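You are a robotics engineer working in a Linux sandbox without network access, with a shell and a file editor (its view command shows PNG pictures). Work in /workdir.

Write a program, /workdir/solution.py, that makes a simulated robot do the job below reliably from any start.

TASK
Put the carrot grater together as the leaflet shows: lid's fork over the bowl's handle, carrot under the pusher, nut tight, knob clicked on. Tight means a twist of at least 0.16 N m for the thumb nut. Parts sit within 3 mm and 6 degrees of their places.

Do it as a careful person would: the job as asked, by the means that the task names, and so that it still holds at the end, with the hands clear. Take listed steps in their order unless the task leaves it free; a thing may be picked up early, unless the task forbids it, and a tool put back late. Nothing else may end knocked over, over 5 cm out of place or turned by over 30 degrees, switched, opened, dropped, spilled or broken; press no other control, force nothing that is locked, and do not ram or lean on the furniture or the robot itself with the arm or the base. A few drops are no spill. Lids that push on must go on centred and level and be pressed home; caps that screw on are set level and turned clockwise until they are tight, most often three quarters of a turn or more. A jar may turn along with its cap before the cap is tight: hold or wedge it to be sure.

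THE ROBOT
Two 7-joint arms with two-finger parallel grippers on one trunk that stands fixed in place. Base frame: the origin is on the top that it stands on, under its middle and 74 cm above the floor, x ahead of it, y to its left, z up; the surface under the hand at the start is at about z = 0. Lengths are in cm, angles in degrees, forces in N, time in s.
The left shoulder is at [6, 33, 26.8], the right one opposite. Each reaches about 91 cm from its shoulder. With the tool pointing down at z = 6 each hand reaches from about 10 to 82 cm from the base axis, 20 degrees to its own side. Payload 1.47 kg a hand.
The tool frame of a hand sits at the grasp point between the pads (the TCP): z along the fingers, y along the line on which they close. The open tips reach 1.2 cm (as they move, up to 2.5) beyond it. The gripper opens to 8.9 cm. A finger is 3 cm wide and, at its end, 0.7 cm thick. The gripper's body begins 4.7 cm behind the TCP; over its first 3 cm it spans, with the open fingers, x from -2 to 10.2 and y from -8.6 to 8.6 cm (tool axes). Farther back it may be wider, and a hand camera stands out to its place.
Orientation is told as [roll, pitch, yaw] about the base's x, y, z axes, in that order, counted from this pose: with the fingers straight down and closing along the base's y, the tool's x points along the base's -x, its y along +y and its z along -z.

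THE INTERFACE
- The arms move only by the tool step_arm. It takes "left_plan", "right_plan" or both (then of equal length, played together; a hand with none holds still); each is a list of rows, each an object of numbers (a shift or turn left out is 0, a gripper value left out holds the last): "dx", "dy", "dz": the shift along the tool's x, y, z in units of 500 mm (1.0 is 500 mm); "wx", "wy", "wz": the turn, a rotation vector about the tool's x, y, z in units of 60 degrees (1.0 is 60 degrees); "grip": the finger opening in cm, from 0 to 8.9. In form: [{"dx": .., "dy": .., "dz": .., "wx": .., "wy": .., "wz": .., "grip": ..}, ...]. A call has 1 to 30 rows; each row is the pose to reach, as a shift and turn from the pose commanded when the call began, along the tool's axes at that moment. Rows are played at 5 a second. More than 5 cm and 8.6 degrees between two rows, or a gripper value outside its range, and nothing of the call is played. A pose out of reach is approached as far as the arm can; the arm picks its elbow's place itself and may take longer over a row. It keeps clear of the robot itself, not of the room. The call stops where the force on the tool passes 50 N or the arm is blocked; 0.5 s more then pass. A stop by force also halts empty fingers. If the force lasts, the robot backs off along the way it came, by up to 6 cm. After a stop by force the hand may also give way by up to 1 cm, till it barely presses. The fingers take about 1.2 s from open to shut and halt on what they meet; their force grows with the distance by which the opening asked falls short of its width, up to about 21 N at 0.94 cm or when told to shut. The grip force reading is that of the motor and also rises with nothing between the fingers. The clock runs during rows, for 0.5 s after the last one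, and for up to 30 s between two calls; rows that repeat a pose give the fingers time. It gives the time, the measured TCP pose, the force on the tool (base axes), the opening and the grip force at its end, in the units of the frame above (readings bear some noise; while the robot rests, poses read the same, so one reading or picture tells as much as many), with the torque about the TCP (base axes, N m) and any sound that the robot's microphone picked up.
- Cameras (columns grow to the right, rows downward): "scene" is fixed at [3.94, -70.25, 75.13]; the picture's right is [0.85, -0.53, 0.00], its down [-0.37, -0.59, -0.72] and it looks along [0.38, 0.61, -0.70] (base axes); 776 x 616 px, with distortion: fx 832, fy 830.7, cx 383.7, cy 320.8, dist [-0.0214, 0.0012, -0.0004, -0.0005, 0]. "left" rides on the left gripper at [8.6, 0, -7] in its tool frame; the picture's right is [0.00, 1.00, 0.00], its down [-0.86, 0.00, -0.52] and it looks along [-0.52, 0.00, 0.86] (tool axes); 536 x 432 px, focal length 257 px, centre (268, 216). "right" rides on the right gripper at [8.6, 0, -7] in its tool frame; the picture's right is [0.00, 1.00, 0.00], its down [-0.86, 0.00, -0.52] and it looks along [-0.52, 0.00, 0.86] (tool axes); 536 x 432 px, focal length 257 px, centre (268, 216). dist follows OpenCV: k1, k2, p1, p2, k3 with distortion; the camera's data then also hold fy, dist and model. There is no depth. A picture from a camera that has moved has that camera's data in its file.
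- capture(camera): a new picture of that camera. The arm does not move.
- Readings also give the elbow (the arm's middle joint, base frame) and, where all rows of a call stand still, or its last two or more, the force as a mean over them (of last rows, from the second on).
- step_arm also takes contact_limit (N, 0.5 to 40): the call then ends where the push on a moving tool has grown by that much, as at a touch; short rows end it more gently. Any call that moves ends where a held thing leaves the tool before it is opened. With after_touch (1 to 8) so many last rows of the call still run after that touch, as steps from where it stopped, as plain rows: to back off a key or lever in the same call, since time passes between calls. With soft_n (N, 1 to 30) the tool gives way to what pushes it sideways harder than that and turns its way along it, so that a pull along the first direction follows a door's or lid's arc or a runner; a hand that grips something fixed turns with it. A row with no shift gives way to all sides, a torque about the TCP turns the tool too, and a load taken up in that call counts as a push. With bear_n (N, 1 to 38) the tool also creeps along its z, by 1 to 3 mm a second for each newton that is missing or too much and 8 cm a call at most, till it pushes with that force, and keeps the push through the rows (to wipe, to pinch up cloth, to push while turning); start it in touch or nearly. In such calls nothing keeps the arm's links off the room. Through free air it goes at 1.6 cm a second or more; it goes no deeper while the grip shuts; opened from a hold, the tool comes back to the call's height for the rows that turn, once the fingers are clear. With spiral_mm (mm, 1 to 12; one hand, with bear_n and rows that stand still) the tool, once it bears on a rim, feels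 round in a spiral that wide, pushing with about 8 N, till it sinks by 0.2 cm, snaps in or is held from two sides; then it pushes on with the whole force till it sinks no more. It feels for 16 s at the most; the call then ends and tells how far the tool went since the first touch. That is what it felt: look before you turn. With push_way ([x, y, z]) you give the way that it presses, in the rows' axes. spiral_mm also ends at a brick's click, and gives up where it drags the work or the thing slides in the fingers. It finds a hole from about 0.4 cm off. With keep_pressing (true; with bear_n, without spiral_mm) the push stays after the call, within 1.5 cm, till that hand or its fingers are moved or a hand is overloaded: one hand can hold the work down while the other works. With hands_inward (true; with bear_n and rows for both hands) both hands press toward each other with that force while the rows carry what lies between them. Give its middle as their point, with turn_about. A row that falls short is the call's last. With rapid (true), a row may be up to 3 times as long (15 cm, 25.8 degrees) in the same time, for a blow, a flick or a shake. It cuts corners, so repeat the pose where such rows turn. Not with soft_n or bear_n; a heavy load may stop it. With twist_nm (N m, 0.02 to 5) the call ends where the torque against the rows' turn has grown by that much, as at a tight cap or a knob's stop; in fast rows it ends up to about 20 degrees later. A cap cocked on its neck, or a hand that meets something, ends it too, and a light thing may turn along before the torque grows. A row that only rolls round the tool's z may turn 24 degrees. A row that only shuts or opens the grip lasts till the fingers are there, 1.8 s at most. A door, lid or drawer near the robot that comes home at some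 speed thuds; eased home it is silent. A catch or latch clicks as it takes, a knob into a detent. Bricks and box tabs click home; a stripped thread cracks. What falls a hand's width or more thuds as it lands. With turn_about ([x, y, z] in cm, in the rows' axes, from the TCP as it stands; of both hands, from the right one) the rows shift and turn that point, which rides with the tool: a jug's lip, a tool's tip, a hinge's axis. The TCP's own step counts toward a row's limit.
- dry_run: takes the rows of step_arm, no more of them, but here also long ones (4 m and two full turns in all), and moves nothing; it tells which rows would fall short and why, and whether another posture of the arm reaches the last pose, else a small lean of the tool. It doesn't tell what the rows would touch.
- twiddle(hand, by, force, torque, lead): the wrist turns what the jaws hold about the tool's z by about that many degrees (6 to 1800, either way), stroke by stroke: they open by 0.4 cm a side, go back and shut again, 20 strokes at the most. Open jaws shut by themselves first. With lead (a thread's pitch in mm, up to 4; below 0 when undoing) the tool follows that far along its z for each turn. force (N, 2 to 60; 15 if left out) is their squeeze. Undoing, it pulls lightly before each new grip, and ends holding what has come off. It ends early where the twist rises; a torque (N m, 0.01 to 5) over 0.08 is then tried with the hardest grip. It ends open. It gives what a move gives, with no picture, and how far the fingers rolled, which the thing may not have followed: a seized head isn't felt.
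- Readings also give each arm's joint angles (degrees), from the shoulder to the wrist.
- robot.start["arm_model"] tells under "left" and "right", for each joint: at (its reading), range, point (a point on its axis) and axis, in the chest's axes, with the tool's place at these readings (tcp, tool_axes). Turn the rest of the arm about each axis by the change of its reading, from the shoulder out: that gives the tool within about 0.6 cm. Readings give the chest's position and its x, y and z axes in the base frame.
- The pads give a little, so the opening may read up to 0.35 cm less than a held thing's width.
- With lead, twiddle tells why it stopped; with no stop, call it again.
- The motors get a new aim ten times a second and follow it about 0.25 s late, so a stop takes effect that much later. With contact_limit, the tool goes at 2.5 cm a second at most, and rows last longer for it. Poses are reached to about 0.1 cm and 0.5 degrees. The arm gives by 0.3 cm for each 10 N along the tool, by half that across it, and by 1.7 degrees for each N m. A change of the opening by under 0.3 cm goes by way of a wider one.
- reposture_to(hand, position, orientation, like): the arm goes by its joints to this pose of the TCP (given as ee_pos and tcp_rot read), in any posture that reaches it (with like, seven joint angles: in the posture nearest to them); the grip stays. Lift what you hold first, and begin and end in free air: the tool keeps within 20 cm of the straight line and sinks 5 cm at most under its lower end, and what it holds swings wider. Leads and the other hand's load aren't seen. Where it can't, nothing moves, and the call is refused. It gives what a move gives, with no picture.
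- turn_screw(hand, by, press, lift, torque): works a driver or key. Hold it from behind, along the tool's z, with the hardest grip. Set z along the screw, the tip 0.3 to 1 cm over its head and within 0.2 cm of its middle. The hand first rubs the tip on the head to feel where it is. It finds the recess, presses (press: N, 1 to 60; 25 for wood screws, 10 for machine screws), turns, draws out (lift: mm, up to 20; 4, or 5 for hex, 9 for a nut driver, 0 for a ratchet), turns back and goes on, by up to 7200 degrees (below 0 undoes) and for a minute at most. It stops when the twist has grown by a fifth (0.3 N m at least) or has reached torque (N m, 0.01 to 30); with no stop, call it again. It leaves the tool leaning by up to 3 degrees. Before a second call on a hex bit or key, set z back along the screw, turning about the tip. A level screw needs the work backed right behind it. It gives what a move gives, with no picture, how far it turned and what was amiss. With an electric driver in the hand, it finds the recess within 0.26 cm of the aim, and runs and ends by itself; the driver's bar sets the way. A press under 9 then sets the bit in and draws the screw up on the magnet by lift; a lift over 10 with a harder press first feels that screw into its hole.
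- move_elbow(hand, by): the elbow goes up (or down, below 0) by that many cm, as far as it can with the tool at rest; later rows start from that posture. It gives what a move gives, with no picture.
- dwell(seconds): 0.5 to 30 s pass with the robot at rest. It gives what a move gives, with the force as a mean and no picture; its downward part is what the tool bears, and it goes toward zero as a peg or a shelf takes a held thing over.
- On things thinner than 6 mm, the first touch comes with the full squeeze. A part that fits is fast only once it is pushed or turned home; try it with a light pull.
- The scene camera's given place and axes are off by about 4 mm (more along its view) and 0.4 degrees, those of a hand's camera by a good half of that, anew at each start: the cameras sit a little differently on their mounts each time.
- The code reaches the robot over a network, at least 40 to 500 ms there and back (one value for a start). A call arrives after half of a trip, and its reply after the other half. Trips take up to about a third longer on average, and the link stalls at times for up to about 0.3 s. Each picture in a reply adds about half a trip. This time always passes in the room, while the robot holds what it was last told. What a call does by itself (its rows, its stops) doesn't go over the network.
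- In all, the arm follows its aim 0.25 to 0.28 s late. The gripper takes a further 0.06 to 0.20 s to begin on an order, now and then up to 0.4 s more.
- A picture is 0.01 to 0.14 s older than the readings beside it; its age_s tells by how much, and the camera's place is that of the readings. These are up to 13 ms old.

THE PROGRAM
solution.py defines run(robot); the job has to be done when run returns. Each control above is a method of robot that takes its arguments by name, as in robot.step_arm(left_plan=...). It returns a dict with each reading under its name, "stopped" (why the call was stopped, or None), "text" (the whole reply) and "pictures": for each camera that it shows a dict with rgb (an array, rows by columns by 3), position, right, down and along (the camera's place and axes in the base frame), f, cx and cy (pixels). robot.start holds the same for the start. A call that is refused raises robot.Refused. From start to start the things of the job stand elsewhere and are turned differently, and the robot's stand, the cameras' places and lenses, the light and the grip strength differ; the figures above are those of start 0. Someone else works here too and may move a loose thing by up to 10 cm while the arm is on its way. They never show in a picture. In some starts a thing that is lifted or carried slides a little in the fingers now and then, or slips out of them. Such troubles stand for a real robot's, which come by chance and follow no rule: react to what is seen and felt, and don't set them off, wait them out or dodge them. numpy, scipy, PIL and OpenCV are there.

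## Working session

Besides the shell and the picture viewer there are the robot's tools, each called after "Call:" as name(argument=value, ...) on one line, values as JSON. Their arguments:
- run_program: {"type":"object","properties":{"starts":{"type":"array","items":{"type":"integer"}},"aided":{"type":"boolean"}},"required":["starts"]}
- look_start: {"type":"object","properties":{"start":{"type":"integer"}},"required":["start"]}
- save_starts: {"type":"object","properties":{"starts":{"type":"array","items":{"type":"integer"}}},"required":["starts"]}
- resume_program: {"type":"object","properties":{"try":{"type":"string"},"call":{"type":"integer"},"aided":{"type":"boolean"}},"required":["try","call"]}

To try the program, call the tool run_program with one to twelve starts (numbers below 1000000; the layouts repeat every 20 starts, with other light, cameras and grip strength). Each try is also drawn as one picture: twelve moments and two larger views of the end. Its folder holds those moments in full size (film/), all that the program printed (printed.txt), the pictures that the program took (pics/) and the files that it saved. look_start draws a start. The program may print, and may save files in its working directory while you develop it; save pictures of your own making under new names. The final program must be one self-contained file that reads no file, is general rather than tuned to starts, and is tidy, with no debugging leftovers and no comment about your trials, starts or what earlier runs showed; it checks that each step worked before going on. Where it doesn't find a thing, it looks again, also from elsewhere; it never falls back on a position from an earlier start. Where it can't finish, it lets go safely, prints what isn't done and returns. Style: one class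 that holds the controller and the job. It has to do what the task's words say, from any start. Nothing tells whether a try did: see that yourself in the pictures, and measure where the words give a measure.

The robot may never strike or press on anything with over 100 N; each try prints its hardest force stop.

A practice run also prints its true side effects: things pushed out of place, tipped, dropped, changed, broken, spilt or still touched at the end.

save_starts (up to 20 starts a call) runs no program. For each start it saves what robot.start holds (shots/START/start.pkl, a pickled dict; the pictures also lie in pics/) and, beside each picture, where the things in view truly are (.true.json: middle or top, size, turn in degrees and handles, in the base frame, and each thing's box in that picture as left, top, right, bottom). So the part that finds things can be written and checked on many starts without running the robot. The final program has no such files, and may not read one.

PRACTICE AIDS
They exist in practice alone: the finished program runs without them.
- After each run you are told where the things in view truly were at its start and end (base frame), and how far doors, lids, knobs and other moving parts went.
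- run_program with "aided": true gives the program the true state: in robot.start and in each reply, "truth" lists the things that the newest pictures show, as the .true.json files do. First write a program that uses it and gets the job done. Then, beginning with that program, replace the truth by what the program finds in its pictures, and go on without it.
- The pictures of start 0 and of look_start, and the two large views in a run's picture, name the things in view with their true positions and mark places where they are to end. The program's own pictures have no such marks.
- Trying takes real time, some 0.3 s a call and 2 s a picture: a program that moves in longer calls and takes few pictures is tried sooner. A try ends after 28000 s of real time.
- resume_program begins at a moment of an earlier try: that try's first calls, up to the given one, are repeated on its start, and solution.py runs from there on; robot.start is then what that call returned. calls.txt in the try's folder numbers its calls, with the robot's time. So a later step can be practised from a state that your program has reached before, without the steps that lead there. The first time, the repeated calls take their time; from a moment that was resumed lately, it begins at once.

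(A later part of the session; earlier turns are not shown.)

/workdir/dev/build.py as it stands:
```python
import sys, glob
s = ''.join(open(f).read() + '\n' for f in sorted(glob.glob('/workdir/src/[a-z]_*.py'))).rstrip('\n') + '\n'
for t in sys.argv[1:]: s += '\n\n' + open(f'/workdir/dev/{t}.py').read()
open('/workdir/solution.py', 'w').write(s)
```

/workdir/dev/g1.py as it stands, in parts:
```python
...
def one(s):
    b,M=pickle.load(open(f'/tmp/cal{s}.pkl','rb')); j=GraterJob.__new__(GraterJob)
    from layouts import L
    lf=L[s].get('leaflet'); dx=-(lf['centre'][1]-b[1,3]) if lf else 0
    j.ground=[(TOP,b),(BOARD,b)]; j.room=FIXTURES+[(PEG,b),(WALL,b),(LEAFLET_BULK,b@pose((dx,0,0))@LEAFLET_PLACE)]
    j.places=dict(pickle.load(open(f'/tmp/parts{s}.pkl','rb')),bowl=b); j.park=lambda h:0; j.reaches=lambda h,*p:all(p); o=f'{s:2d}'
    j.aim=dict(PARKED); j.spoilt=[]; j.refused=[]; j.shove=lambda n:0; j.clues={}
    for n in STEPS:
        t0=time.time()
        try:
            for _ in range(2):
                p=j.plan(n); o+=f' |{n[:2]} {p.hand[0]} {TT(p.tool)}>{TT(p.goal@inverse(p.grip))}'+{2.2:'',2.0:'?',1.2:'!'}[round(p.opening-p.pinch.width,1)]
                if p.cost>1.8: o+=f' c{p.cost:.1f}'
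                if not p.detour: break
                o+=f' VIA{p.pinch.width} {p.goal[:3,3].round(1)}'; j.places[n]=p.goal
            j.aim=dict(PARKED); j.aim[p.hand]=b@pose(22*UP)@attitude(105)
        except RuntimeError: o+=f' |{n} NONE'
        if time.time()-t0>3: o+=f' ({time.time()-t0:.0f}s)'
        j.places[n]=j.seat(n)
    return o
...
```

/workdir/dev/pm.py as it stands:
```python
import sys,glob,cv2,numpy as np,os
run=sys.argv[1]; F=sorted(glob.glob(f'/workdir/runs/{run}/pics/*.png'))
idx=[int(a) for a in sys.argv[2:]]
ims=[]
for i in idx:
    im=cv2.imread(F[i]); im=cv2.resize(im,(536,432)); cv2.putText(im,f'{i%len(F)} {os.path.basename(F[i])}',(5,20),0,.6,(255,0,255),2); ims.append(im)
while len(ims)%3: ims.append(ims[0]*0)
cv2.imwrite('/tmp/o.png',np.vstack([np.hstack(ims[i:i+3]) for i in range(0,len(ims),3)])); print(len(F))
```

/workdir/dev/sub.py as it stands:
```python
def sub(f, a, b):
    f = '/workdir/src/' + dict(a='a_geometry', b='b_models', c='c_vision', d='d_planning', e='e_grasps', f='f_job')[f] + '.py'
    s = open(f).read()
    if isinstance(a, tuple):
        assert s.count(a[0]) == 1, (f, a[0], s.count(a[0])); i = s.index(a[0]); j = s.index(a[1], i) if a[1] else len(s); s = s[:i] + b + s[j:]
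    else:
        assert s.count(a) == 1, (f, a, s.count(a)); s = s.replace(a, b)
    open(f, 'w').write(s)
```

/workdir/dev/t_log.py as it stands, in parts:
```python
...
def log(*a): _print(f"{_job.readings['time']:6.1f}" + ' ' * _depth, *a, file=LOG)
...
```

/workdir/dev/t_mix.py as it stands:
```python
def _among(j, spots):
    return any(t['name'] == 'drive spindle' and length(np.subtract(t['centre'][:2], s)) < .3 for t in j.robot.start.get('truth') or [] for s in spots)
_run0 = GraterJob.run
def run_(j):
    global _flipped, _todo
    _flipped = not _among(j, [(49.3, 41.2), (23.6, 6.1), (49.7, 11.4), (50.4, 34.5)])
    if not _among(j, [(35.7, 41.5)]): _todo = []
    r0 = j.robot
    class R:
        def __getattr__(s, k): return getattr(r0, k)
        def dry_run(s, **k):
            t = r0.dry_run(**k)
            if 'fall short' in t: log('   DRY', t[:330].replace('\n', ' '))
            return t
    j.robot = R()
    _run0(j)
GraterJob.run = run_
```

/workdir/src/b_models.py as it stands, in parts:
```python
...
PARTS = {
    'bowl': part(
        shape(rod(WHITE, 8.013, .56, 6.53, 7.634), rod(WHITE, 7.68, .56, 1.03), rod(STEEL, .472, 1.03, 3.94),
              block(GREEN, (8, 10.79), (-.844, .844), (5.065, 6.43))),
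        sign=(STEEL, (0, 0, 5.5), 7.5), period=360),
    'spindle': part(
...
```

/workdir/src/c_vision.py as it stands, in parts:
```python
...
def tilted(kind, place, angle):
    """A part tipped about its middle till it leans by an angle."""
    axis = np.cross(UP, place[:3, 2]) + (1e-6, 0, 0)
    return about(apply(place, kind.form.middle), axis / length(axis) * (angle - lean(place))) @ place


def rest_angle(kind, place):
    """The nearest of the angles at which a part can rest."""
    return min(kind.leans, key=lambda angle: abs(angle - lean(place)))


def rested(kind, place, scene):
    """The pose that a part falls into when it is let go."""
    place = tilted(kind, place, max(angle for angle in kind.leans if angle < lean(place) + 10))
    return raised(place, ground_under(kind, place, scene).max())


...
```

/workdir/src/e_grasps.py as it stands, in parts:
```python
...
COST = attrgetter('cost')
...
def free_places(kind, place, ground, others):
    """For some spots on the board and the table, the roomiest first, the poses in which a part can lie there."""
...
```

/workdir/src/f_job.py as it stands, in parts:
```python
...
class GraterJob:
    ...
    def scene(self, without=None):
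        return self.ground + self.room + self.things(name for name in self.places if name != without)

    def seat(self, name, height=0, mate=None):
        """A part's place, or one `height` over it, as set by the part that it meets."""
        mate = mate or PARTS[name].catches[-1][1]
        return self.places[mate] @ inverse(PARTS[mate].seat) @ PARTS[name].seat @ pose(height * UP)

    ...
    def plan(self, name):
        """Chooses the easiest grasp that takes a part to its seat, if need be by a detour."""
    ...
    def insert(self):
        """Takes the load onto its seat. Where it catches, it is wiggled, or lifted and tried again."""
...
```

```bash
cd /workdir && export OMP_NUM_THREADS=1 OPENBLAS_NUM_THREADS=1 && grep -h "plan spindle" runs/048_start2019/log.txt | cut -c1-150; cat > /tmp/e.py <<'E'
import sys; sys.path.insert(0,'/workdir/dev')
from sub import sub
sub('f',('    def detours(','    def plan('),'''    def hardship(self, name, start):
        """The cost of the easiest grasp that takes a part from `start` to its seat."""
        return next(map(COST, self.options(name, start, PARTS[name].pinches[0])), np.inf)

    def detours(self, name):
        """Grasps that take a part to a free place, from where it is easier to put in."""
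        kind, start, others = PARTS[name], self.places[name], self.scene(name)[len(self.ground):]
        rest = tilted(kind, start, kind.leans[rest_angle(kind, start)])
        limit, awkward = max(self.hardship(name, start) - .3, EASY), []
        for places in islice(free_places(kind, rest, self.ground, others), 8):
            onward = [self.hardship(name, rested(kind, place, self.ground)) for place in places]
            rests = [place for place, cost in zip(places, onward) if cost < min(min(onward) + .3, limit)]
            options = [self.options(name, start, pinch, rests) for pinch in kind.pinches if rests]
            for grasp in islice(merge(*options, key=COST), 8):
                if grasp.cost < EASY:
                    yield grasp
                else:
                    awkward.append(grasp)
        yield from sorted(awkward, key=COST)[:16]

''')
sub('f',"lambda grasp: grasp.cost < 3, first","lambda grasp: grasp.cost < EASY, first")
sub('e',"COST = attrgetter('cost')\n","COST, EASY = attrgetter('cost'), 3\n")
E
python3 /tmp/e.py; sed -i 's/for _ in range(2):/for _ in range(4):/' dev/g1.py; python3 dev/g1.py 0 3 6 7 14 19 | cut -c1-250
```

```text
 106.6   plan spindle = plan(left [57.15 24.37  4.19] h-3 t-13 -> [ 50.07 -14.7    5.21] h-123 t-12 spare 2.0 cost 1.8 DETOUR) 
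 133.9   plan spindle = plan(left [57.18 24.36  4.21] h-3 t-12 -> [ 50.05 -14.69   5.21] h-123 t-12 spare 2.0 cost 0.9 DETOUR) 
 189.3   plan spindle = plan(right [ 44.48 -23.41   3.93] h57 t-43 -> [38.97 -9.   11.95] h-96 t55 spare 2.2 cost 2.2) 
 199.9   plan spindle = plan(right [ 44.47 -23.36   3.96] h57 t-43 -> [38.97 -9.   11.95] h-96 t55 spare 2.2 cost 1.3) 
 0 |sp l h14 t0>h-45 t-0? |di r h-116 t40>h-165 t40 |li l h-111 t30>h75 t30? |ca r h-3 t22>h-3 t22 VIA2.7 [ 38.9 -21.1   2.2] |ca l h-3 t-33>h90 t55 |pu l h-24 t0>h-30 t0 |cr l h40 t0>h-105 t-0 |nu l h-53 t-0>h-45 t0 |kn r h-5 t15>h-45 t15
 3 |sp l h-18 t0>h-45 t-0? |di r h-80 t40>h-60 t40 |li l h27 t15>h45 t15? |ca r h1 t22>h91 t22 VIA2.7 [22.  10.9  2.3] |ca l h-89 t43>h-105 t-45? c2.4 |pu l h11 t-0>h-45 t-0 |cr r h8 t30>h-60 t30 |nu r h18 t-0>h45 t-0 |kn r h-19 t15>h105 t15
 6 |sp l h-15 t-15>h-45 t-15? |di r h-77 t40>h180 t40 |li l h-83 t40>h165 t40? |ca r h-14 t15>h120 t15 |pu r h39 t-15>h45 t-15 |cr r h46 t30>h105 t30 |nu r h11 t-0>h45 t-0 |kn r h1 t2>h31 t2? VIA2.34 [32.3 12.8  2.2] |kn r h-149 t42>h60 t-45
 7 |sp l h-84 t-43>h150 t55 c2.2 |di r h10 t40>h105 t40 |li l h-82 t-15>h-90 t-15? |ca r h2 t22>h2 t22 VIA2.7 [35.9  3.1  2.3] |ca l h2 t-33>h105 t55 c1.9 |pu l h-68 t-15>h-60 t-15 |cr r h68 t30>h60 t30 |nu r h67 t15>h75 t15? |kn r h15 t30>h-45 t30
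14 |sp l h-17 t-15>h-15 t-15? |di r h134 t35>h-180 t40 |li l h-93 t15>h45 t15? |ca r h2 t2>h2 t2 VIA2.7 [ 44.9 -14.9   2.2] |ca l h2 t-33>h90 t55 |pu l h3 t-0>h-30 t-0 |cr l h-17 t0>h-90 t-0 |nu r h4 t-0>h45 t-0 |kn r h45 t0>h45 t-0
19 |sp l h-3 t-12>h-93 t-12? VIA2.24 [22.4  7.6  3.3] |sp r h87 t-8>h57 t-8 VIA2.24 [ 50.1 -14.6   3.3] |sp r h57 t-43>h-180 t55 c2.2 (3s) |di r h61 t33>h135 t40 |li l h-76 t-15>h-75 t-15? |ca r h-49 t30>h-60 t30 |pu l h93 t38>h-90 t-45 c1.9 |cr l h-
```

```bash
cd /workdir && export OMP_NUM_THREADS=1 OPENBLAS_NUM_THREADS=1 && cat > /tmp/e.py <<'E'
import sys; sys.path.insert(0,'/workdir/dev')
from sub import sub
sub('f',"                if grasp.cost < EASY:\n","                if max(grasp.cost, min(onward)) < EASY:\n")
E
python3 /tmp/e.py; python3 dev/g1.py 3 19 | cut -c1-250; python3 dev/build.py t_log t_drop t_flip t_mix; python3 -c "import solution"; grep -n "dry_run" solution.py; grep -m2 dry runs/048_start1009/calls.txt | cut -c1-200
```

```text
 3 |sp l h-18 t0>h-45 t-0? |di r h-80 t40>h-60 t40 |li l h27 t15>h45 t15? |ca r h1 t22>h91 t22 VIA2.7 [22.  10.9  2.3] |ca l h-89 t43>h-105 t-45? c2.4 |pu l h11 t-0>h-45 t-0 |cr r h8 t30>h-60 t30 |nu r h18 t-0>h45 t-0 |kn r h-19 t15>h105 t15
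19 |sp l h-3 t-12>h-123 t-12? c1.8 VIA2.24 [ 50.1 -14.6   3.3] |sp r h57 t-43>h-180 t55 c2.2 |di r h61 t33>h135 t40 |li l h-76 t-15>h-75 t-15? |ca r h-49 t30>h-60 t30 |pu l h93 t38>h-90 t-45 c1.9 |cr l h-123 t30>h-120 t30? c1.9 |nu r h26 t-0>h45 t-0 
1201:            return all(legs) and f'{hand} hand would fall short' not in self.robot.dry_run(**{hand + '_plan': plan})
1946:        def dry_run(s, **k):
1947:            t = r0.dry_run(**k)
44 123.2 s dry_run
48 130.1 s dry_run
```

```bash
cd /workdir && python3 - <<'E'
s=open('dev/t_mix.py').read()
s=s.replace("            t = r0.dry_run(**k)\n","            try: t = r0.dry_run(**k)\n            except r0.Refused as e: log('   DRY refused', str(e)[:200]); raise\n")
open('dev/t_mix.py','w').write(s)
E
python3 dev/build.py t_log t_drop t_flip t_mix; python3 -c "import solution"
```

```text
(no output)
```

Call:
run_program(starts=[1011,1032,1070,2008,2016,2021,2022,2024,2029,2035,2037,2039], aided=true)

```text
start 1011: the program ran to its end; ended at 1270 s after 539 calls; force stops 0; side effects: none; picture: runs/049_start1011/film.png
truly, at the start (base frame, cm): drive spindle middle [49.3, 41.2, 1.3], turned 40.0 degrees; grating disc middle [45.8, -34.1, 1.6], turned -82.0 degrees; grater lid middle [35.5, 23.7, 3.7], turned -174.0 degrees; carrot piece middle [21.7, -13.5, 2.9], turned -160.0 degrees; food pusher middle [50.9, 22.9, 3.2], turned 81.0 degrees; crank arm middle [22.4, 0.3, 2.3], turned -45.0 degrees; thumb nut middle [13.7, -10.9, 0.7], turned -164.0 degrees; crank knob middle [22.9, -29.0, 2.5], turned 57.0 degrees; grater bowl middle [39.2, -3.4, 4.3], turned -90.0 degrees; grater board middle [37.2, -2.0, 1.9], turned -90.0 degrees; leaflet middle [64.9, -0.3, 13.3], turned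 -89.0 degrees
truly, at the end (base frame, cm): drive spindle middle [39.2, -2.1, 9.5], turned 83.0 degrees; grating disc middle [39.2, -2.1, 6.6], turned 86.0 degrees; grater lid middle [39.3, -2.8, 9.1], turned -90.0 degrees; food pusher middle [39.2, 2.5, 12.1], turned 67.0 degrees; crank arm middle [39.2, -4.8, 15.9], turned -91.0 degrees; thumb nut middle [39.2, -2.1, 16.7], turned -148.0 degrees; crank knob middle [39.1, -7.9, 17.2], turned 146.0 degrees
567s TEST FLIP
567s Trouble: the nut does not sit in its place.
739s Trouble: the nut is not where it was.
845s Trouble: the nut does not sit in its place.
1270s The grater is put together.
touches {'spindle': 1, 'disc': 1, 'lid': 1, 'pusher': 1, 'crank': 1, 'nut': 4, 'knob': 1} real 2469

start 1032: the program ran to its end; ended at 1223 s after 555 calls; force stops 0; side effects: none; picture: runs/049_start1032/film.png
truly, at the start (base frame, cm): drive spindle middle [23.6, 6.1, 8.7], turned -100.0 degrees; grating disc middle [31.8, -37.9, 1.3], turned 23.0 degrees; grater lid middle [28.8, 26.2, 3.7], turned -128.0 degrees; carrot piece middle [51.4, -11.3, 2.9], turned -73.0 degrees; food pusher middle [24.7, -0.4, 3.2], turned 61.0 degrees; crank arm middle [12.9, -22.8, 1.3], turned -45.0 degrees; thumb nut middle [28.3, -19.9, 1.7], turned -91.0 degrees; crank knob middle [24.1, -25.0, 2.5], turned -129.0 degrees; grater bowl middle [39.2, -3.4, 4.3], turned -90.0 degrees; grater board middle [37.2, -2.0, 1.9], turned -90.0 degrees; leaflet middle [64.8, -3.3, 13.3], turned -91.0 degrees
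truly, at the end (base frame, cm): drive spindle middle [39.2, -2.0, 9.5], turned 174.0 degrees; grating disc middle [39.2, -2.0, 6.6], turned -93.0 degrees; grater lid middle [39.2, -2.7, 9.1], turned -90.0 degrees; food pusher middle [39.2, 2.6, 12.1], turned 32.0 degrees; crank arm middle [39.2, -4.8, 15.9], turned -90.0 degrees; thumb nut middle [39.2, -2.0, 16.7], turned -150.0 degrees; crank knob middle [39.2, -7.8, 17.2], turned -66.0 degrees
501s Trouble: the crank slipped out of the fingers.
638s TEST FLIP
638s Trouble: the nut does not sit in its place.
813s Trouble: the nut does not sit in its place.
1223s The grater is put together.
touches {'spindle': 1, 'disc': 1, 'lid': 1, 'crank': 1, 'nut': 4, 'knob': 1} real 2388

start 1070: the program ran to its end; ended at 1170 s after 493 calls; force stops 0; side effects: none; picture: runs/049_start1070/film.png
truly, at the start (base frame, cm): drive spindle middle [49.7, 11.4, 8.7], turned 51.0 degrees; grating disc middle [44.9, -43.9, 1.8], turned 13.0 degrees; grater lid middle [30.4, 10.2, 3.7], turned 15.0 degrees; carrot piece middle [20.6, -51.0, 1.9], turned -22.0 degrees; food pusher middle [28.7, -4.6, 3.2], turned 27.0 degrees; crank arm middle [28.9, -40.8, 2.3], turned -50.0 degrees; thumb nut middle [26.0, -15.8, 1.7], turned 133.0 degrees; crank knob middle [15.5, -40.3, 1.5], turned 36.0 degrees; grater bowl middle [39.2, -18.4, 4.3], turned -90.0 degrees; grater board middle [37.2, -17.0, 1.9], turned -90.0 degrees; leaflet middle [64.6, -17.0, 13.3], turned -90.0 degrees
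truly, at the end (base frame, cm): drive spindle middle [39.2, -17.0, 9.5], turned -6.0 degrees; grating disc middle [39.2, -17.0, 6.6], turned -5.0 degrees; grater lid middle [39.2, -17.7, 9.1], turned -91.0 degrees; carrot piece middle [39.1, -12.4, 8.0], turned 52.0 degrees; food pusher middle [39.2, -12.4, 12.1], turned 28.0 degrees; crank arm middle [39.2, -19.8, 15.9], turned -90.0 degrees; thumb nut middle [39.2, -17.0, 16.7], turned 159.0 degrees; crank knob middle [39.2, -22.8, 17.2], turned 27.0 degrees
588s TEST FLIP
588s Trouble: the nut does not sit in its place.
707s Trouble: the nut does not sit in its place.
1170s The grater is put together.
touches {'spindle': 2, 'disc': 1, 'lid': 1, 'pusher': 1, 'crank': 2, 'nut': 4, 'knob': 1} real 2263

start 2008: the program ran to its end; ended at 1345 s after 562 calls; force stops 0; side effects: none; picture: runs/049_start2008/film.png
truly, at the start (base frame, cm): drive spindle middle [50.4, 34.5, 7.7], turned 172.0 degrees; grating disc middle [39.2, -36.7, 0.8], turned 129.0 degrees; grater lid middle [30.7, 35.7, 3.5], turned 116.0 degrees; carrot piece middle [7.7, -9.2, 1.9], turned -90.0 degrees; food pusher middle [31.4, 17.2, 3.2], turned 122.0 degrees; crank arm middle [13.0, -24.7, 1.3], turned 100.0 degrees; thumb nut middle [46.7, -14.0, 1.7], turned 6.0 degrees; crank knob middle [23.5, -13.1, 2.5], turned 1.0 degrees; leaflet middle [59.6, 7.8, 13.3], turned -89.0 degrees; grater bowl middle [34.2, 1.6, 4.3], turned -90.0 degrees; grater board middle [32.2, 3.0, 1.9], turned -90.0 degrees
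truly, at the end (base frame, cm): drive spindle middle [34.2, 2.9, 9.5], turned 174.0 degrees; grating disc middle [34.2, 3.0, 6.6], turned 173.0 degrees; grater lid middle [34.2, 2.3, 9.1], turned -90.0 degrees; food pusher middle [34.2, 7.6, 12.1], turned 122.0 degrees; crank arm middle [34.2, 0.2, 15.9], turned -90.0 degrees; thumb nut middle [34.2, 2.9, 16.7], turned -64.0 degrees; crank knob middle [34.2, -2.9, 17.2], turned -20.0 degrees
685s TEST FLIP
685s Trouble: the nut does not sit in its place.
818s Trouble: the nut does not sit in its place.
919s Trouble: the nut is still hard to reach.
965s Trouble: the nut is not between the fingers.
1345s The grater is put together.
touches {'spindle': 2, 'disc': 1, 'lid': 2, 'crank': 2, 'nut': 6, 'knob': 1} real 2563

start 2016: the program ran to its end; ended at 1227 s after 378 calls; force stops 0; side effects: none; picture: runs/049_start2016/film.png
truly, at the start (base frame, cm): drive spindle middle [35.7, 41.5, 1.3], turned -140.0 degrees; grating disc middle [40.8, -21.7, 1.8], turned 89.0 degrees; grater lid middle [30.1, 16.3, 3.7], turned 3.0 degrees; carrot piece middle [20.2, -31.3, 2.9], turned 115.0 degrees; food pusher middle [53.0, 24.9, 2.2], turned -80.0 degrees; crank arm middle [36.7, -39.8, 1.3], turned -108.0 degrees; thumb nut middle [26.4, -29.7, 1.7], turned -67.0 degrees; crank knob middle [24.1, -36.3, 1.5], turned -77.0 degrees; leaflet middle [59.2, -2.0, 13.3], turned -90.0 degrees; grater bowl middle [34.2, -3.4, 4.3], turned -90.0 degrees; grater board middle [32.2, -2.0, 1.9], turned -90.0 degrees
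truly, at the end (base frame, cm): drive spindle middle [34.2, -2.0, 9.5], turned -84.0 degrees; grating disc middle [34.2, -2.0, 6.6], turned 96.0 degrees; grater lid middle [34.2, -2.7, 9.1], turned -91.0 degrees; food pusher middle [34.3, 2.6, 12.1], turned -115.0 degrees; crank arm middle [35.0, -32.3, 1.5], turned -18.0 degrees; thumb nut middle [26.4, -29.7, 1.7], turned -67.0 degrees; crank knob middle [24.1, -36.3, 1.5], turned -77.0 degrees
405s Trouble: the carrot is not where it was.
450s TEST DROP carrot from [ 27.44 -18.88  18.56] y-3.3 l0.4
465s Trouble: the carrot slipped out of the fingers.
653s TEST DROP crank from [ 38.68 -34.42  13.11] y-105.8 l0.5
667s Trouble: the crank slipped out of the fingers.
736s Trouble: no grasp takes the crank to its place.
758s Trouble: no grasp takes the crank to its place.
807s Trouble: no grasp takes the crank to its place.
854s Trouble: no grasp takes the crank to its place.
903s Trouble: no grasp takes the crank to its place.
952s Trouble: no grasp takes the crank to its place.
999s Trouble: no grasp takes the crank to its place.
1048s Trouble: no grasp takes the crank to its place.
1096s Trouble: no grasp takes the crank to its place.
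1142s Trouble: no grasp takes the crank to its place.
1189s Trouble: no grasp takes the crank to its place.
1227s Not done: put the crank in, put the nut in, tighten the nut, put the knob in, point the crank along the handle.
touches {'spindle': 1, 'disc': 1, 'lid': 1, 'pusher': 1} real 2704

start 2021: the program ran to its end; ended at 912 s after 396 calls; force stops 0; side effects: none; picture: runs/049_start2021/film.png
truly, at the start (base frame, cm): drive spindle middle [51.2, 11.0, 8.7], turned 2.0 degrees; grating disc middle [36.5, -30.0, 1.5], turned 78.0 degrees; grater lid middle [38.5, 33.3, 3.7], turned -26.0 degrees; carrot piece middle [23.0, -5.3, 2.9], turned 38.0 degrees; food pusher middle [55.4, 35.5, 2.2], turned -99.0 degrees; crank arm middle [23.3, -13.1, 2.3], turned -100.0 degrees; thumb nut middle [17.2, -22.7, 0.7], turned -166.0 degrees; crank knob middle [28.3, -6.0, 2.5], turned -113.0 degrees; grater bowl middle [39.2, 1.6, 4.3], turned -90.0 degrees; grater board middle [37.2, 3.0, 1.9], turned -90.0 degrees; leaflet middle [64.9, 1.8, 13.3], turned -90.0 degrees
truly, at the end (base frame, cm): drive spindle middle [39.1, 3.0, 9.5], turned -96.0 degrees; grating disc middle [39.1, 3.0, 6.6], turned -93.0 degrees; grater lid middle [39.2, 2.3, 9.1], turned -90.0 degrees; food pusher middle [39.1, 7.6, 12.1], turned -170.0 degrees; crank arm middle [39.1, 0.2, 15.9], turned -91.0 degrees; thumb nut middle [39.1, 3.0, 16.7], turned -18.0 degrees; crank knob middle [39.1, -2.8, 17.2], turned -129.0 degrees
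912s The grater is put together.
touches {'spindle': 1, 'disc': 1, 'lid': 1, 'crank': 1, 'nut': 1, 'knob': 1} real 1999

start 2022: the program ran to its end; ended at 888 s after 402 calls; force stops 0; side effects: none; picture: runs/049_start2022/film.png
truly, at the start (base frame, cm): drive spindle middle [57.3, 16.3, 7.7], turned 97.0 degrees; grating disc middle [35.1, -36.3, 1.8], turned -56.0 degrees; grater lid middle [25.7, 13.1, 3.7], turned -63.0 degrees; carrot piece middle [16.2, -32.2, 1.9], turned 121.0 degrees; food pusher middle [48.5, 18.9, 3.2], turned -99.0 degrees; crank arm middle [25.1, -13.5, 2.3], turned -134.0 degrees; thumb nut middle [18.3, -18.4, 0.7], turned 43.0 degrees; crank knob middle [21.9, -40.8, 2.5], turned -85.0 degrees; grater bowl middle [39.2, -13.4, 4.3], turned -90.0 degrees; grater board middle [37.2, -12.0, 1.9], turned -90.0 degrees; leaflet middle [64.2, -12.0, 13.3], turned -90.0 degrees
truly, at the end (base frame, cm): drive spindle middle [39.2, -12.1, 9.5], turned -7.0 degrees; grating disc middle [39.2, -12.0, 6.6], turned 85.0 degrees; grater lid middle [39.2, -12.7, 9.1], turned -90.0 degrees; food pusher middle [39.1, -7.4, 12.1], turned -88.0 degrees; crank arm middle [39.2, -14.8, 15.9], turned -91.0 degrees; thumb nut middle [39.2, -12.1, 16.7], turned -110.0 degrees; crank knob middle [39.1, -17.8, 17.2], turned -75.0 degrees
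888s The grater is put together.
touches {'spindle': 1, 'disc': 1, 'lid': 1, 'crank': 1, 'nut': 1, 'knob': 1} real 1894

start 2024: the program ran to its end; ended at 912 s after 408 calls; force stops 0; side effects: none; picture: runs/049_start2024/film.png
truly, at the start (base frame, cm): drive spindle middle [41.4, 28.9, 8.7], turned -134.0 degrees; grating disc middle [29.6, -28.4, 1.7], turned -28.0 degrees; grater lid middle [26.3, 28.4, 3.7], turned -166.0 degrees; carrot piece middle [13.5, 5.8, 1.9], turned 43.0 degrees; food pusher middle [42.6, 21.8, 3.2], turned 60.0 degrees; crank arm middle [22.6, 0.8, 2.3], turned 73.0 degrees; thumb nut middle [12.2, -6.4, 0.7], turned -95.0 degrees; crank knob middle [28.5, 1.0, 2.5], turned 86.0 degrees; leaflet middle [64.2, 3.0, 13.3], turned -90.0 degrees; grater bowl middle [39.2, 1.6, 4.3], turned -90.0 degrees; grater board middle [37.2, 3.0, 1.9], turned -90.0 degrees
truly, at the end (base frame, cm): drive spindle middle [39.3, 3.0, 9.5], turned -98.0 degrees; grating disc middle [39.3, 3.0, 6.6], turned -98.0 degrees; grater lid middle [39.3, 2.3, 9.1], turned -90.0 degrees; food pusher middle [39.2, 7.6, 12.1], turned 32.0 degrees; crank arm middle [39.2, 0.3, 15.9], turned -92.0 degrees; thumb nut middle [39.3, 3.0, 16.7], turned 164.0 degrees; crank knob middle [39.0, -2.8, 17.2], turned 57.0 degrees
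912s The grater is put together.
touches {'spindle': 1, 'disc': 1, 'lid': 1, 'crank': 2, 'nut': 1, 'knob': 1} real 2062

start 2029: the program ran to its end; ended at 975 s after 406 calls; force stops 0; side effects: none; picture: runs/049_start2029/film.png
truly, at the start (base frame, cm): drive spindle middle [54.1, 14.7, 7.7], turned 72.0 degrees; grating disc middle [43.7, -36.7, 1.8], turned 3.0 degrees; grater lid middle [27.0, 8.5, 3.7], turned -59.0 degrees; carrot piece middle [16.2, -43.2, 1.9], turned -19.0 degrees; food pusher middle [23.0, -18.0, 3.2], turned -33.0 degrees; crank arm middle [41.3, -52.7, 1.3], turned 150.0 degrees; thumb nut middle [18.7, -27.6, 0.7], turned 155.0 degrees; crank knob middle [19.0, -35.5, 1.5], turned 137.0 degrees; grater bowl middle [39.2, -18.4, 4.3], turned -90.0 degrees; grater board middle [37.2, -17.0, 1.9], turned -90.0 degrees; leaflet middle [64.8, -18.1, 13.3], turned -90.0 degrees
truly, at the end (base frame, cm): drive spindle middle [39.2, -17.1, 9.5], turned -6.0 degrees; grating disc middle [39.2, -17.1, 6.6], turned -3.0 degrees; grater lid middle [39.2, -17.7, 9.1], turned -91.0 degrees; food pusher middle [39.2, -12.5, 12.1], turned -14.0 degrees; crank arm middle [39.2, -19.8, 15.9], turned -90.0 degrees; thumb nut middle [39.2, -17.1, 16.7], turned 114.0 degrees; crank knob middle [39.1, -22.9, 17.2], turned -87.0 degrees
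879s Trouble: the knob is not between the fingers.
975s The grater is put together.
touches {'spindle': 1, 'disc': 1, 'lid': 1, 'pusher': 1, 'crank': 1, 'nut': 1, 'knob': 1} real 1928

start 2035: the program ran to its end; ended at 961 s after 425 calls; force stops 0; side effects: none; picture: runs/049_start2035/film.png
truly, at the start (base frame, cm): drive spindle middle [52.2, 27.5, 8.7], turned 177.0 degrees; grating disc middle [43.8, -28.1, 1.8], turned -3.0 degrees; grater lid middle [35.5, 21.0, 3.7], turned -99.0 degrees; carrot piece middle [22.7, -4.5, 2.9], turned -166.0 degrees; food pusher middle [49.5, 17.6, 3.2], turned -175.0 degrees; crank arm middle [22.9, -27.7, 2.3], turned -80.0 degrees; thumb nut middle [27.8, 3.7, 1.7], turned 92.0 degrees; crank knob middle [19.7, -18.1, 1.5], turned -171.0 degrees; leaflet middle [65.0, -3.4, 13.3], turned -90.0 degrees; grater bowl middle [39.2, -3.4, 4.3], turned -90.0 degrees; grater board middle [37.2, -2.0, 1.9], turned -90.0 degrees
truly, at the end (base frame, cm): drive spindle middle [39.2, -2.0, 9.5], turned 84.0 degrees; grating disc middle [39.2, -2.0, 6.6], turned -3.0 degrees; grater lid middle [39.3, -2.7, 9.1], turned -91.0 degrees; food pusher middle [39.3, 2.6, 12.1], turned 106.0 degrees; crank arm middle [39.2, -4.8, 15.9], turned -90.0 degrees; thumb nut middle [39.2, -2.0, 16.7], turned 77.0 degrees; crank knob middle [39.2, -7.8, 17.2], turned 137.0 degrees
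335s Trouble: the lid is not where it was.
961s The grater is put together.
touches {'spindle': 3, 'disc': 1, 'lid': 1, 'crank': 1, 'nut': 1, 'knob': 1} real 1961

start 2037: the program ran to its end; ended at 1030 s after 401 calls; force stops 0; side effects: none; picture: runs/049_start2037/film.png
truly, at the start (base frame, cm): drive spindle middle [54.9, 23.7, 7.7], turned -32.0 degrees; grating disc middle [38.9, -36.9, 1.4], turned 8.0 degrees; grater lid middle [28.7, 25.8, 3.7], turned 33.0 degrees; carrot piece middle [25.2, -8.5, 2.9], turned -48.0 degrees; food pusher middle [46.7, 21.7, 3.2], turned -122.0 degrees; crank arm middle [22.7, 1.6, 2.3], turned 24.0 degrees; thumb nut middle [28.1, -32.1, 1.7], turned 163.0 degrees; crank knob middle [14.8, -18.8, 1.5], turned -49.0 degrees; grater bowl middle [39.2, -3.4, 4.3], turned -90.0 degrees; grater board middle [37.2, -2.0, 1.9], turned -90.0 degrees; leaflet middle [64.2, -2.0, 13.3], turned -90.0 degrees
truly, at the end (base frame, cm): drive spindle middle [39.1, -2.1, 9.5], turned -96.0 degrees; grating disc middle [39.1, -2.0, 6.6], turned 177.0 degrees; grater lid middle [39.1, -2.7, 9.1], turned -90.0 degrees; food pusher middle [39.1, 2.5, 12.1], turned 155.0 degrees; crank arm middle [39.1, -4.8, 15.9], turned -90.0 degrees; thumb nut middle [39.1, -2.1, 16.7], turned 76.0 degrees; crank knob middle [39.1, -7.9, 17.2], turned 3.0 degrees
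1030s The grater is put together.
touches {'spindle': 1, 'disc': 1, 'lid': 1, 'pusher': 1, 'crank': 1, 'nut': 1, 'knob': 1} real 2055

start 2039: the program ran to its end; ended at 1170 s after 474 calls; force stops 0; side effects: none; picture: runs/049_start2039/film.png
truly, at the start (base frame, cm): drive spindle middle [64.7, 24.0, 1.3], turned 48.0 degrees; grating disc middle [38.9, -38.7, 1.7], turned 104.0 degrees; grater lid middle [35.8, 12.2, 3.7], turned -91.0 degrees; carrot piece middle [21.6, -35.4, 2.9], turned 20.0 degrees; food pusher middle [45.8, 27.9, 1.7], turned -143.0 degrees; crank arm middle [27.4, -12.8, 2.3], turned -93.0 degrees; thumb nut middle [23.1, -10.9, 1.7], turned 87.0 degrees; crank knob middle [19.5, -17.0, 1.5], turned -88.0 degrees; grater bowl middle [39.2, -8.4, 4.3], turned -90.0 degrees; grater board middle [37.2, -7.0, 1.9], turned -90.0 degrees; leaflet middle [64.3, -1.6, 13.3], turned -90.0 degrees
truly, at the end (base frame, cm): drive spindle middle [39.2, -7.0, 9.5], turned -97.0 degrees; grating disc middle [39.2, -7.0, 6.6], turned 87.0 degrees; grater lid middle [39.2, -7.7, 9.1], turned -90.0 degrees; food pusher middle [39.2, -2.4, 12.1], turned 65.0 degrees; crank arm middle [39.2, -9.8, 15.9], turned -91.0 degrees; thumb nut middle [39.2, -7.0, 16.7], turned -18.0 degrees; crank knob middle [39.1, -12.8, 17.2], turned -118.0 degrees
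296s Trouble: the disc is not where it was.
1170s The grater is put together.
touches {'spindle': 4, 'disc': 1, 'lid': 1, 'pusher': 3, 'crank': 1, 'nut': 1, 'knob': 1} real 2310
```

```bash
cd /workdir; ls; wc -l src/*.py; tail -60 runs/049_start2016/log.txt | cut -c1-260
```

```text
__pycache__
dev
keep
log.txt
pics
runs
shots
solution.py
src
start0
  245 src/a_geometry.py
  152 src/b_models.py
  405 src/c_vision.py
  121 src/d_planning.py
  126 src/e_grasps.py
  762 src/f_job.py
 1811 total
 998.9     settle rec [ 32.71 -30.91   2.82] h-17 t5 <3> = fit([ 32.71 -30.92   2.83] y-37.2 l153.1 s0.73 e378 sc1.06) 
 998.9     settle rec [ 32.69 -30.92   2.81] h-17 t5 <3> = fit([ 32.71 -30.92   2.83] y-37.2 l153.1 s0.73 e378 sc1.06) 
 998.9    locate crank <3> True = True 
 998.9   search  = True 
 998.9    > shove crank
 998.9 PRINT Trouble: no grasp takes the crank to its place.
 998.9 > install crank
 998.9  > pick crank
 998.9   > search crank
1037.5    #86 right [ 33.9  -33.59  23.6 ] h-65 t-15 TRUE [35.0, -32.3, 1.5] y-18.0 t150
1042.1    #87 right [ 35.63 -30.74  23.69] h4 t-15 TRUE [35.0, -32.3, 1.5] y-18.0 t150
1048.2    #88 right [ 33.48 -28.05  23.69] h75 t-15 TRUE [35.0, -32.3, 1.5] y-18.0 t150
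1048.2     settle rec [ 32.46 -31.4    1.42] y-17.1 l21.0 <3> = fit([ 32.67 -30.92   2.8 ] y-32.8 l153.2 s0.67 e382 sc1.00) 
1048.2     settle rec [ 32.66 -30.93   2.82] h-17 t3 <3> = fit([ 32.67 -30.92   2.82] y-34.8 l153.0 s0.66 e377 sc0.99) 
1048.2     settle rec [ 32.68 -30.92   2.82] h-17 t5 <3> = fit([ 32.67 -30.92   2.82] y-34.8 l153.0 s0.66 e377 sc0.99) 
1048.2    locate crank <3> True = True 
1048.2   search  = True 
1048.2    > shove crank
1048.2 PRINT Trouble: no grasp takes the crank to its place.
1048.2 > install crank
1048.2  > pick crank
1048.2   > search crank
1086.9    #89 right [ 33.93 -33.64  23.68] h-65 t-15 TRUE [35.0, -32.3, 1.5] y-18.0 t150
1091.4    #90 right [ 35.64 -30.65  23.69] h5 t-15 TRUE [35.0, -32.3, 1.5] y-18.0 t150
1096.0    #91 right [ 33.42 -28.12  23.72] h74 t-15 TRUE [35.0, -32.3, 1.5] y-18.0 t150
1096.0     settle rec [ 32.52 -31.35   1.51] y-17.2 l19.9 <3> = fit([ 32.71 -30.89   2.92] y-34.3 l153.6 s0.67 e376 sc1.00) 
1096.0     settle rec [ 32.7  -30.9    2.93] h-17 t4 <3> = fit([ 32.71 -30.89   2.92] y-34.7 l153.4 s0.67 e377 sc1.00) 
1096.0     settle rec [ 32.71 -30.89   2.92] h-17 t4 <3> = fit([ 32.71 -30.89   2.92] y-34.7 l153.4 s0.67 e377 sc1.00) 
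1096.0    locate crank <3> True = True 
1096.0   search  = True 
1096.0    > shove crank
1096.0 PRINT Trouble: no grasp takes the crank to its place.
1096.0 > install crank
1096.0  > pick crank
1096.0   > search crank
1133.2    #92 right [ 33.89 -33.53  23.63] h-66 t-15 TRUE [35.0, -32.3, 1.5] y-18.0 t150
1137.8    #93 right [ 35.65 -30.7   23.65] h5 t-15 TRUE [35.0, -32.3, 1.5] y-18.0 t150
1142.3    #94 right [ 33.41 -28.07  23.68] h75 t-15 TRUE [35.0, -32.3, 1.5] y-18.0 t150
1142.3     settle rec [ 32.47 -31.37   1.44] y-17.0 l20.7 <3> = fit([ 32.68 -30.89   2.83] y-33.9 l153.3 s0.66 e375 sc0.99) 
1142.3     settle rec [ 32.67 -30.9    2.84] h-17 t4 <3> = fit([ 32.69 -30.89   2.83] y-34.6 l153.0 s0.65 e376 sc0.98) 
1142.3     settle rec [ 32.69 -30.88   2.83] h-17 t4 <3> = fit([ 32.69 -30.89   2.84] y-34.6 l153.0 s0.65 e376 sc0.98) 
1142.3    locate crank <3> True = True 
1142.3   search  = True 
1142.3    > shove crank
1142.3 PRINT Trouble: no grasp takes the crank to its place.
1142.3 > install crank
1142.3  > pick crank
1142.3   > search crank
1179.5    #95 right [ 33.91 -33.6   23.65] h-66 t-15 TRUE [35.0, -32.3, 1.5] y-18.0 t150
1184.2    #96 right [ 35.64 -30.7   23.6 ] h5 t-15 TRUE [35.0, -32.3, 1.5] y-18.0 t150
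1188.7    #97 right [ 33.55 -28.03  23.58] h74 t-15 TRUE [35.0, -32.3, 1.5] y-18.0 t150
1188.7     settle rec [ 32.46 -31.46   1.44] y-16.8 l24.0 <3> = fit([ 32.68 -30.91   2.78] y-36.5 l153.4 s0.68 e376 sc1.01) 
1188.7     settle rec [ 32.67 -30.92   2.77] h-17 t4 <3> = fit([ 32.68 -30.91   2.78] y-36.9 l153.2 s0.67 e376 sc1.01) 
1188.7     settle rec [ 32.69 -30.9    2.78] h-17 t5 <3> = fit([ 32.68 -30.91   2.78] y-36.9 l153.2 s0.67 e376 sc1.01) 
1188.7    locate crank <3> True = True 
1188.7   search  = True 
1188.7    > shove crank
1188.7 PRINT Trouble: no grasp takes the crank to its place.
1188.7 > withdraw 
1227.2 PRINT Not done: put the crank in, put the nut in, tighten the nut, put the knob in, point the crank along the handle.
```

```bash
cd /workdir; grep -n "DRY\|PRINT\|DROP" runs/049_start2016/log.txt | cut -c1-220 | head -40; ls runs/049_start2016 runs/049_start2016/film; python3 dev/pm.py 049_start2016 95 96 97
```

```text
145: 405.0 PRINT Trouble: the carrot is not where it was.
168: 450.1  PRINT TEST DROP carrot from [ 27.44 -18.88  18.56] y-3.3 l0.4
170: 464.6 PRINT Trouble: the carrot slipped out of the fingers.
242: 652.7  PRINT TEST DROP crank from [ 38.68 -34.42  13.11] y-105.8 l0.5
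244: 667.3 PRINT Trouble: the crank slipped out of the fingers.
262: 736.1 PRINT Trouble: no grasp takes the crank to its place.
275: 757.6 PRINT Trouble: no grasp takes the crank to its place.
288: 807.2 PRINT Trouble: no grasp takes the crank to its place.
301: 853.6 PRINT Trouble: no grasp takes the crank to its place.
314: 903.0 PRINT Trouble: no grasp takes the crank to its place.
327: 952.5 PRINT Trouble: no grasp takes the crank to its place.
341: 998.9 PRINT Trouble: no grasp takes the crank to its place.
354:1048.2 PRINT Trouble: no grasp takes the crank to its place.
367:1096.0 PRINT Trouble: no grasp takes the crank to its place.
380:1142.3 PRINT Trouble: no grasp takes the crank to its place.
393:1188.7 PRINT Trouble: no grasp takes the crank to its place.
395:1227.2 PRINT Not done: put the crank in, put the nut in, tighten the nut, put the knob in, point the crank along the handle.
runs/049_start2016:
calls.txt
film
film.png
log.txt
pics
printed.txt
s001.pkl
s002.pkl
s003.pkl
s004.pkl
s005.pkl
s006.pkl
s007.pkl
s008.pkl
s009.pkl
s010.pkl
s011.pkl
s012.pkl
s013.pkl
s014.pkl
s015.pkl
s016.pkl
s017.pkl
s018.pkl
s019.pkl
s020.pkl
s021.pkl
s022.pkl
s023.pkl
s024.pkl
s025.pkl
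s026.pkl
s027.pkl
s028.pkl
s029.pkl
s030.pkl
s031.pkl
s032.pkl
s033.pkl
s034.pkl
s035.pkl
s036.pkl
s037.pkl
s038.pkl
s039.pkl
s040.pkl
s041.pkl
s042.pkl
s043.pkl
s044.pkl
s045.pkl
s046.pkl
s047.pkl
s048.pkl
s049.pkl
s050.pkl
s051.pkl
s052.pkl
s053.pkl
s054.pkl
s055.pkl
s056.pkl
s057.pkl
s058.pkl
s059.pkl
s060.pkl
s061.pkl
s062.pkl
s063.pkl
s064.pkl
s065.pkl
s066.pkl
s067.pkl
s068.pkl
s069.pkl
s070.pkl
s071.pkl
s072.pkl
s073.pkl
s074.pkl
s075.pkl
s076.pkl
s077.pkl
s078.pkl
s079.pkl
s080.pkl
s081.pkl
s082.pkl
s083.pkl
s084.pkl
s085.pkl
s086.pkl
s087.pkl
s088.pkl
s089.pkl
s090.pkl
s091.pkl
s092.pkl
s093.pkl
s094.pkl
s095.pkl
s096.pkl
s097.pkl
solution.py

runs/049_start2016/film:
00_0s.png
01_48s.png
02_76s.png
03_135s.png
04_196s.png
05_291s.png
06_363s.png
07_501s.png
08_716s.png
09_940s.png
10_1042s.png
11_1227s.png
100
```

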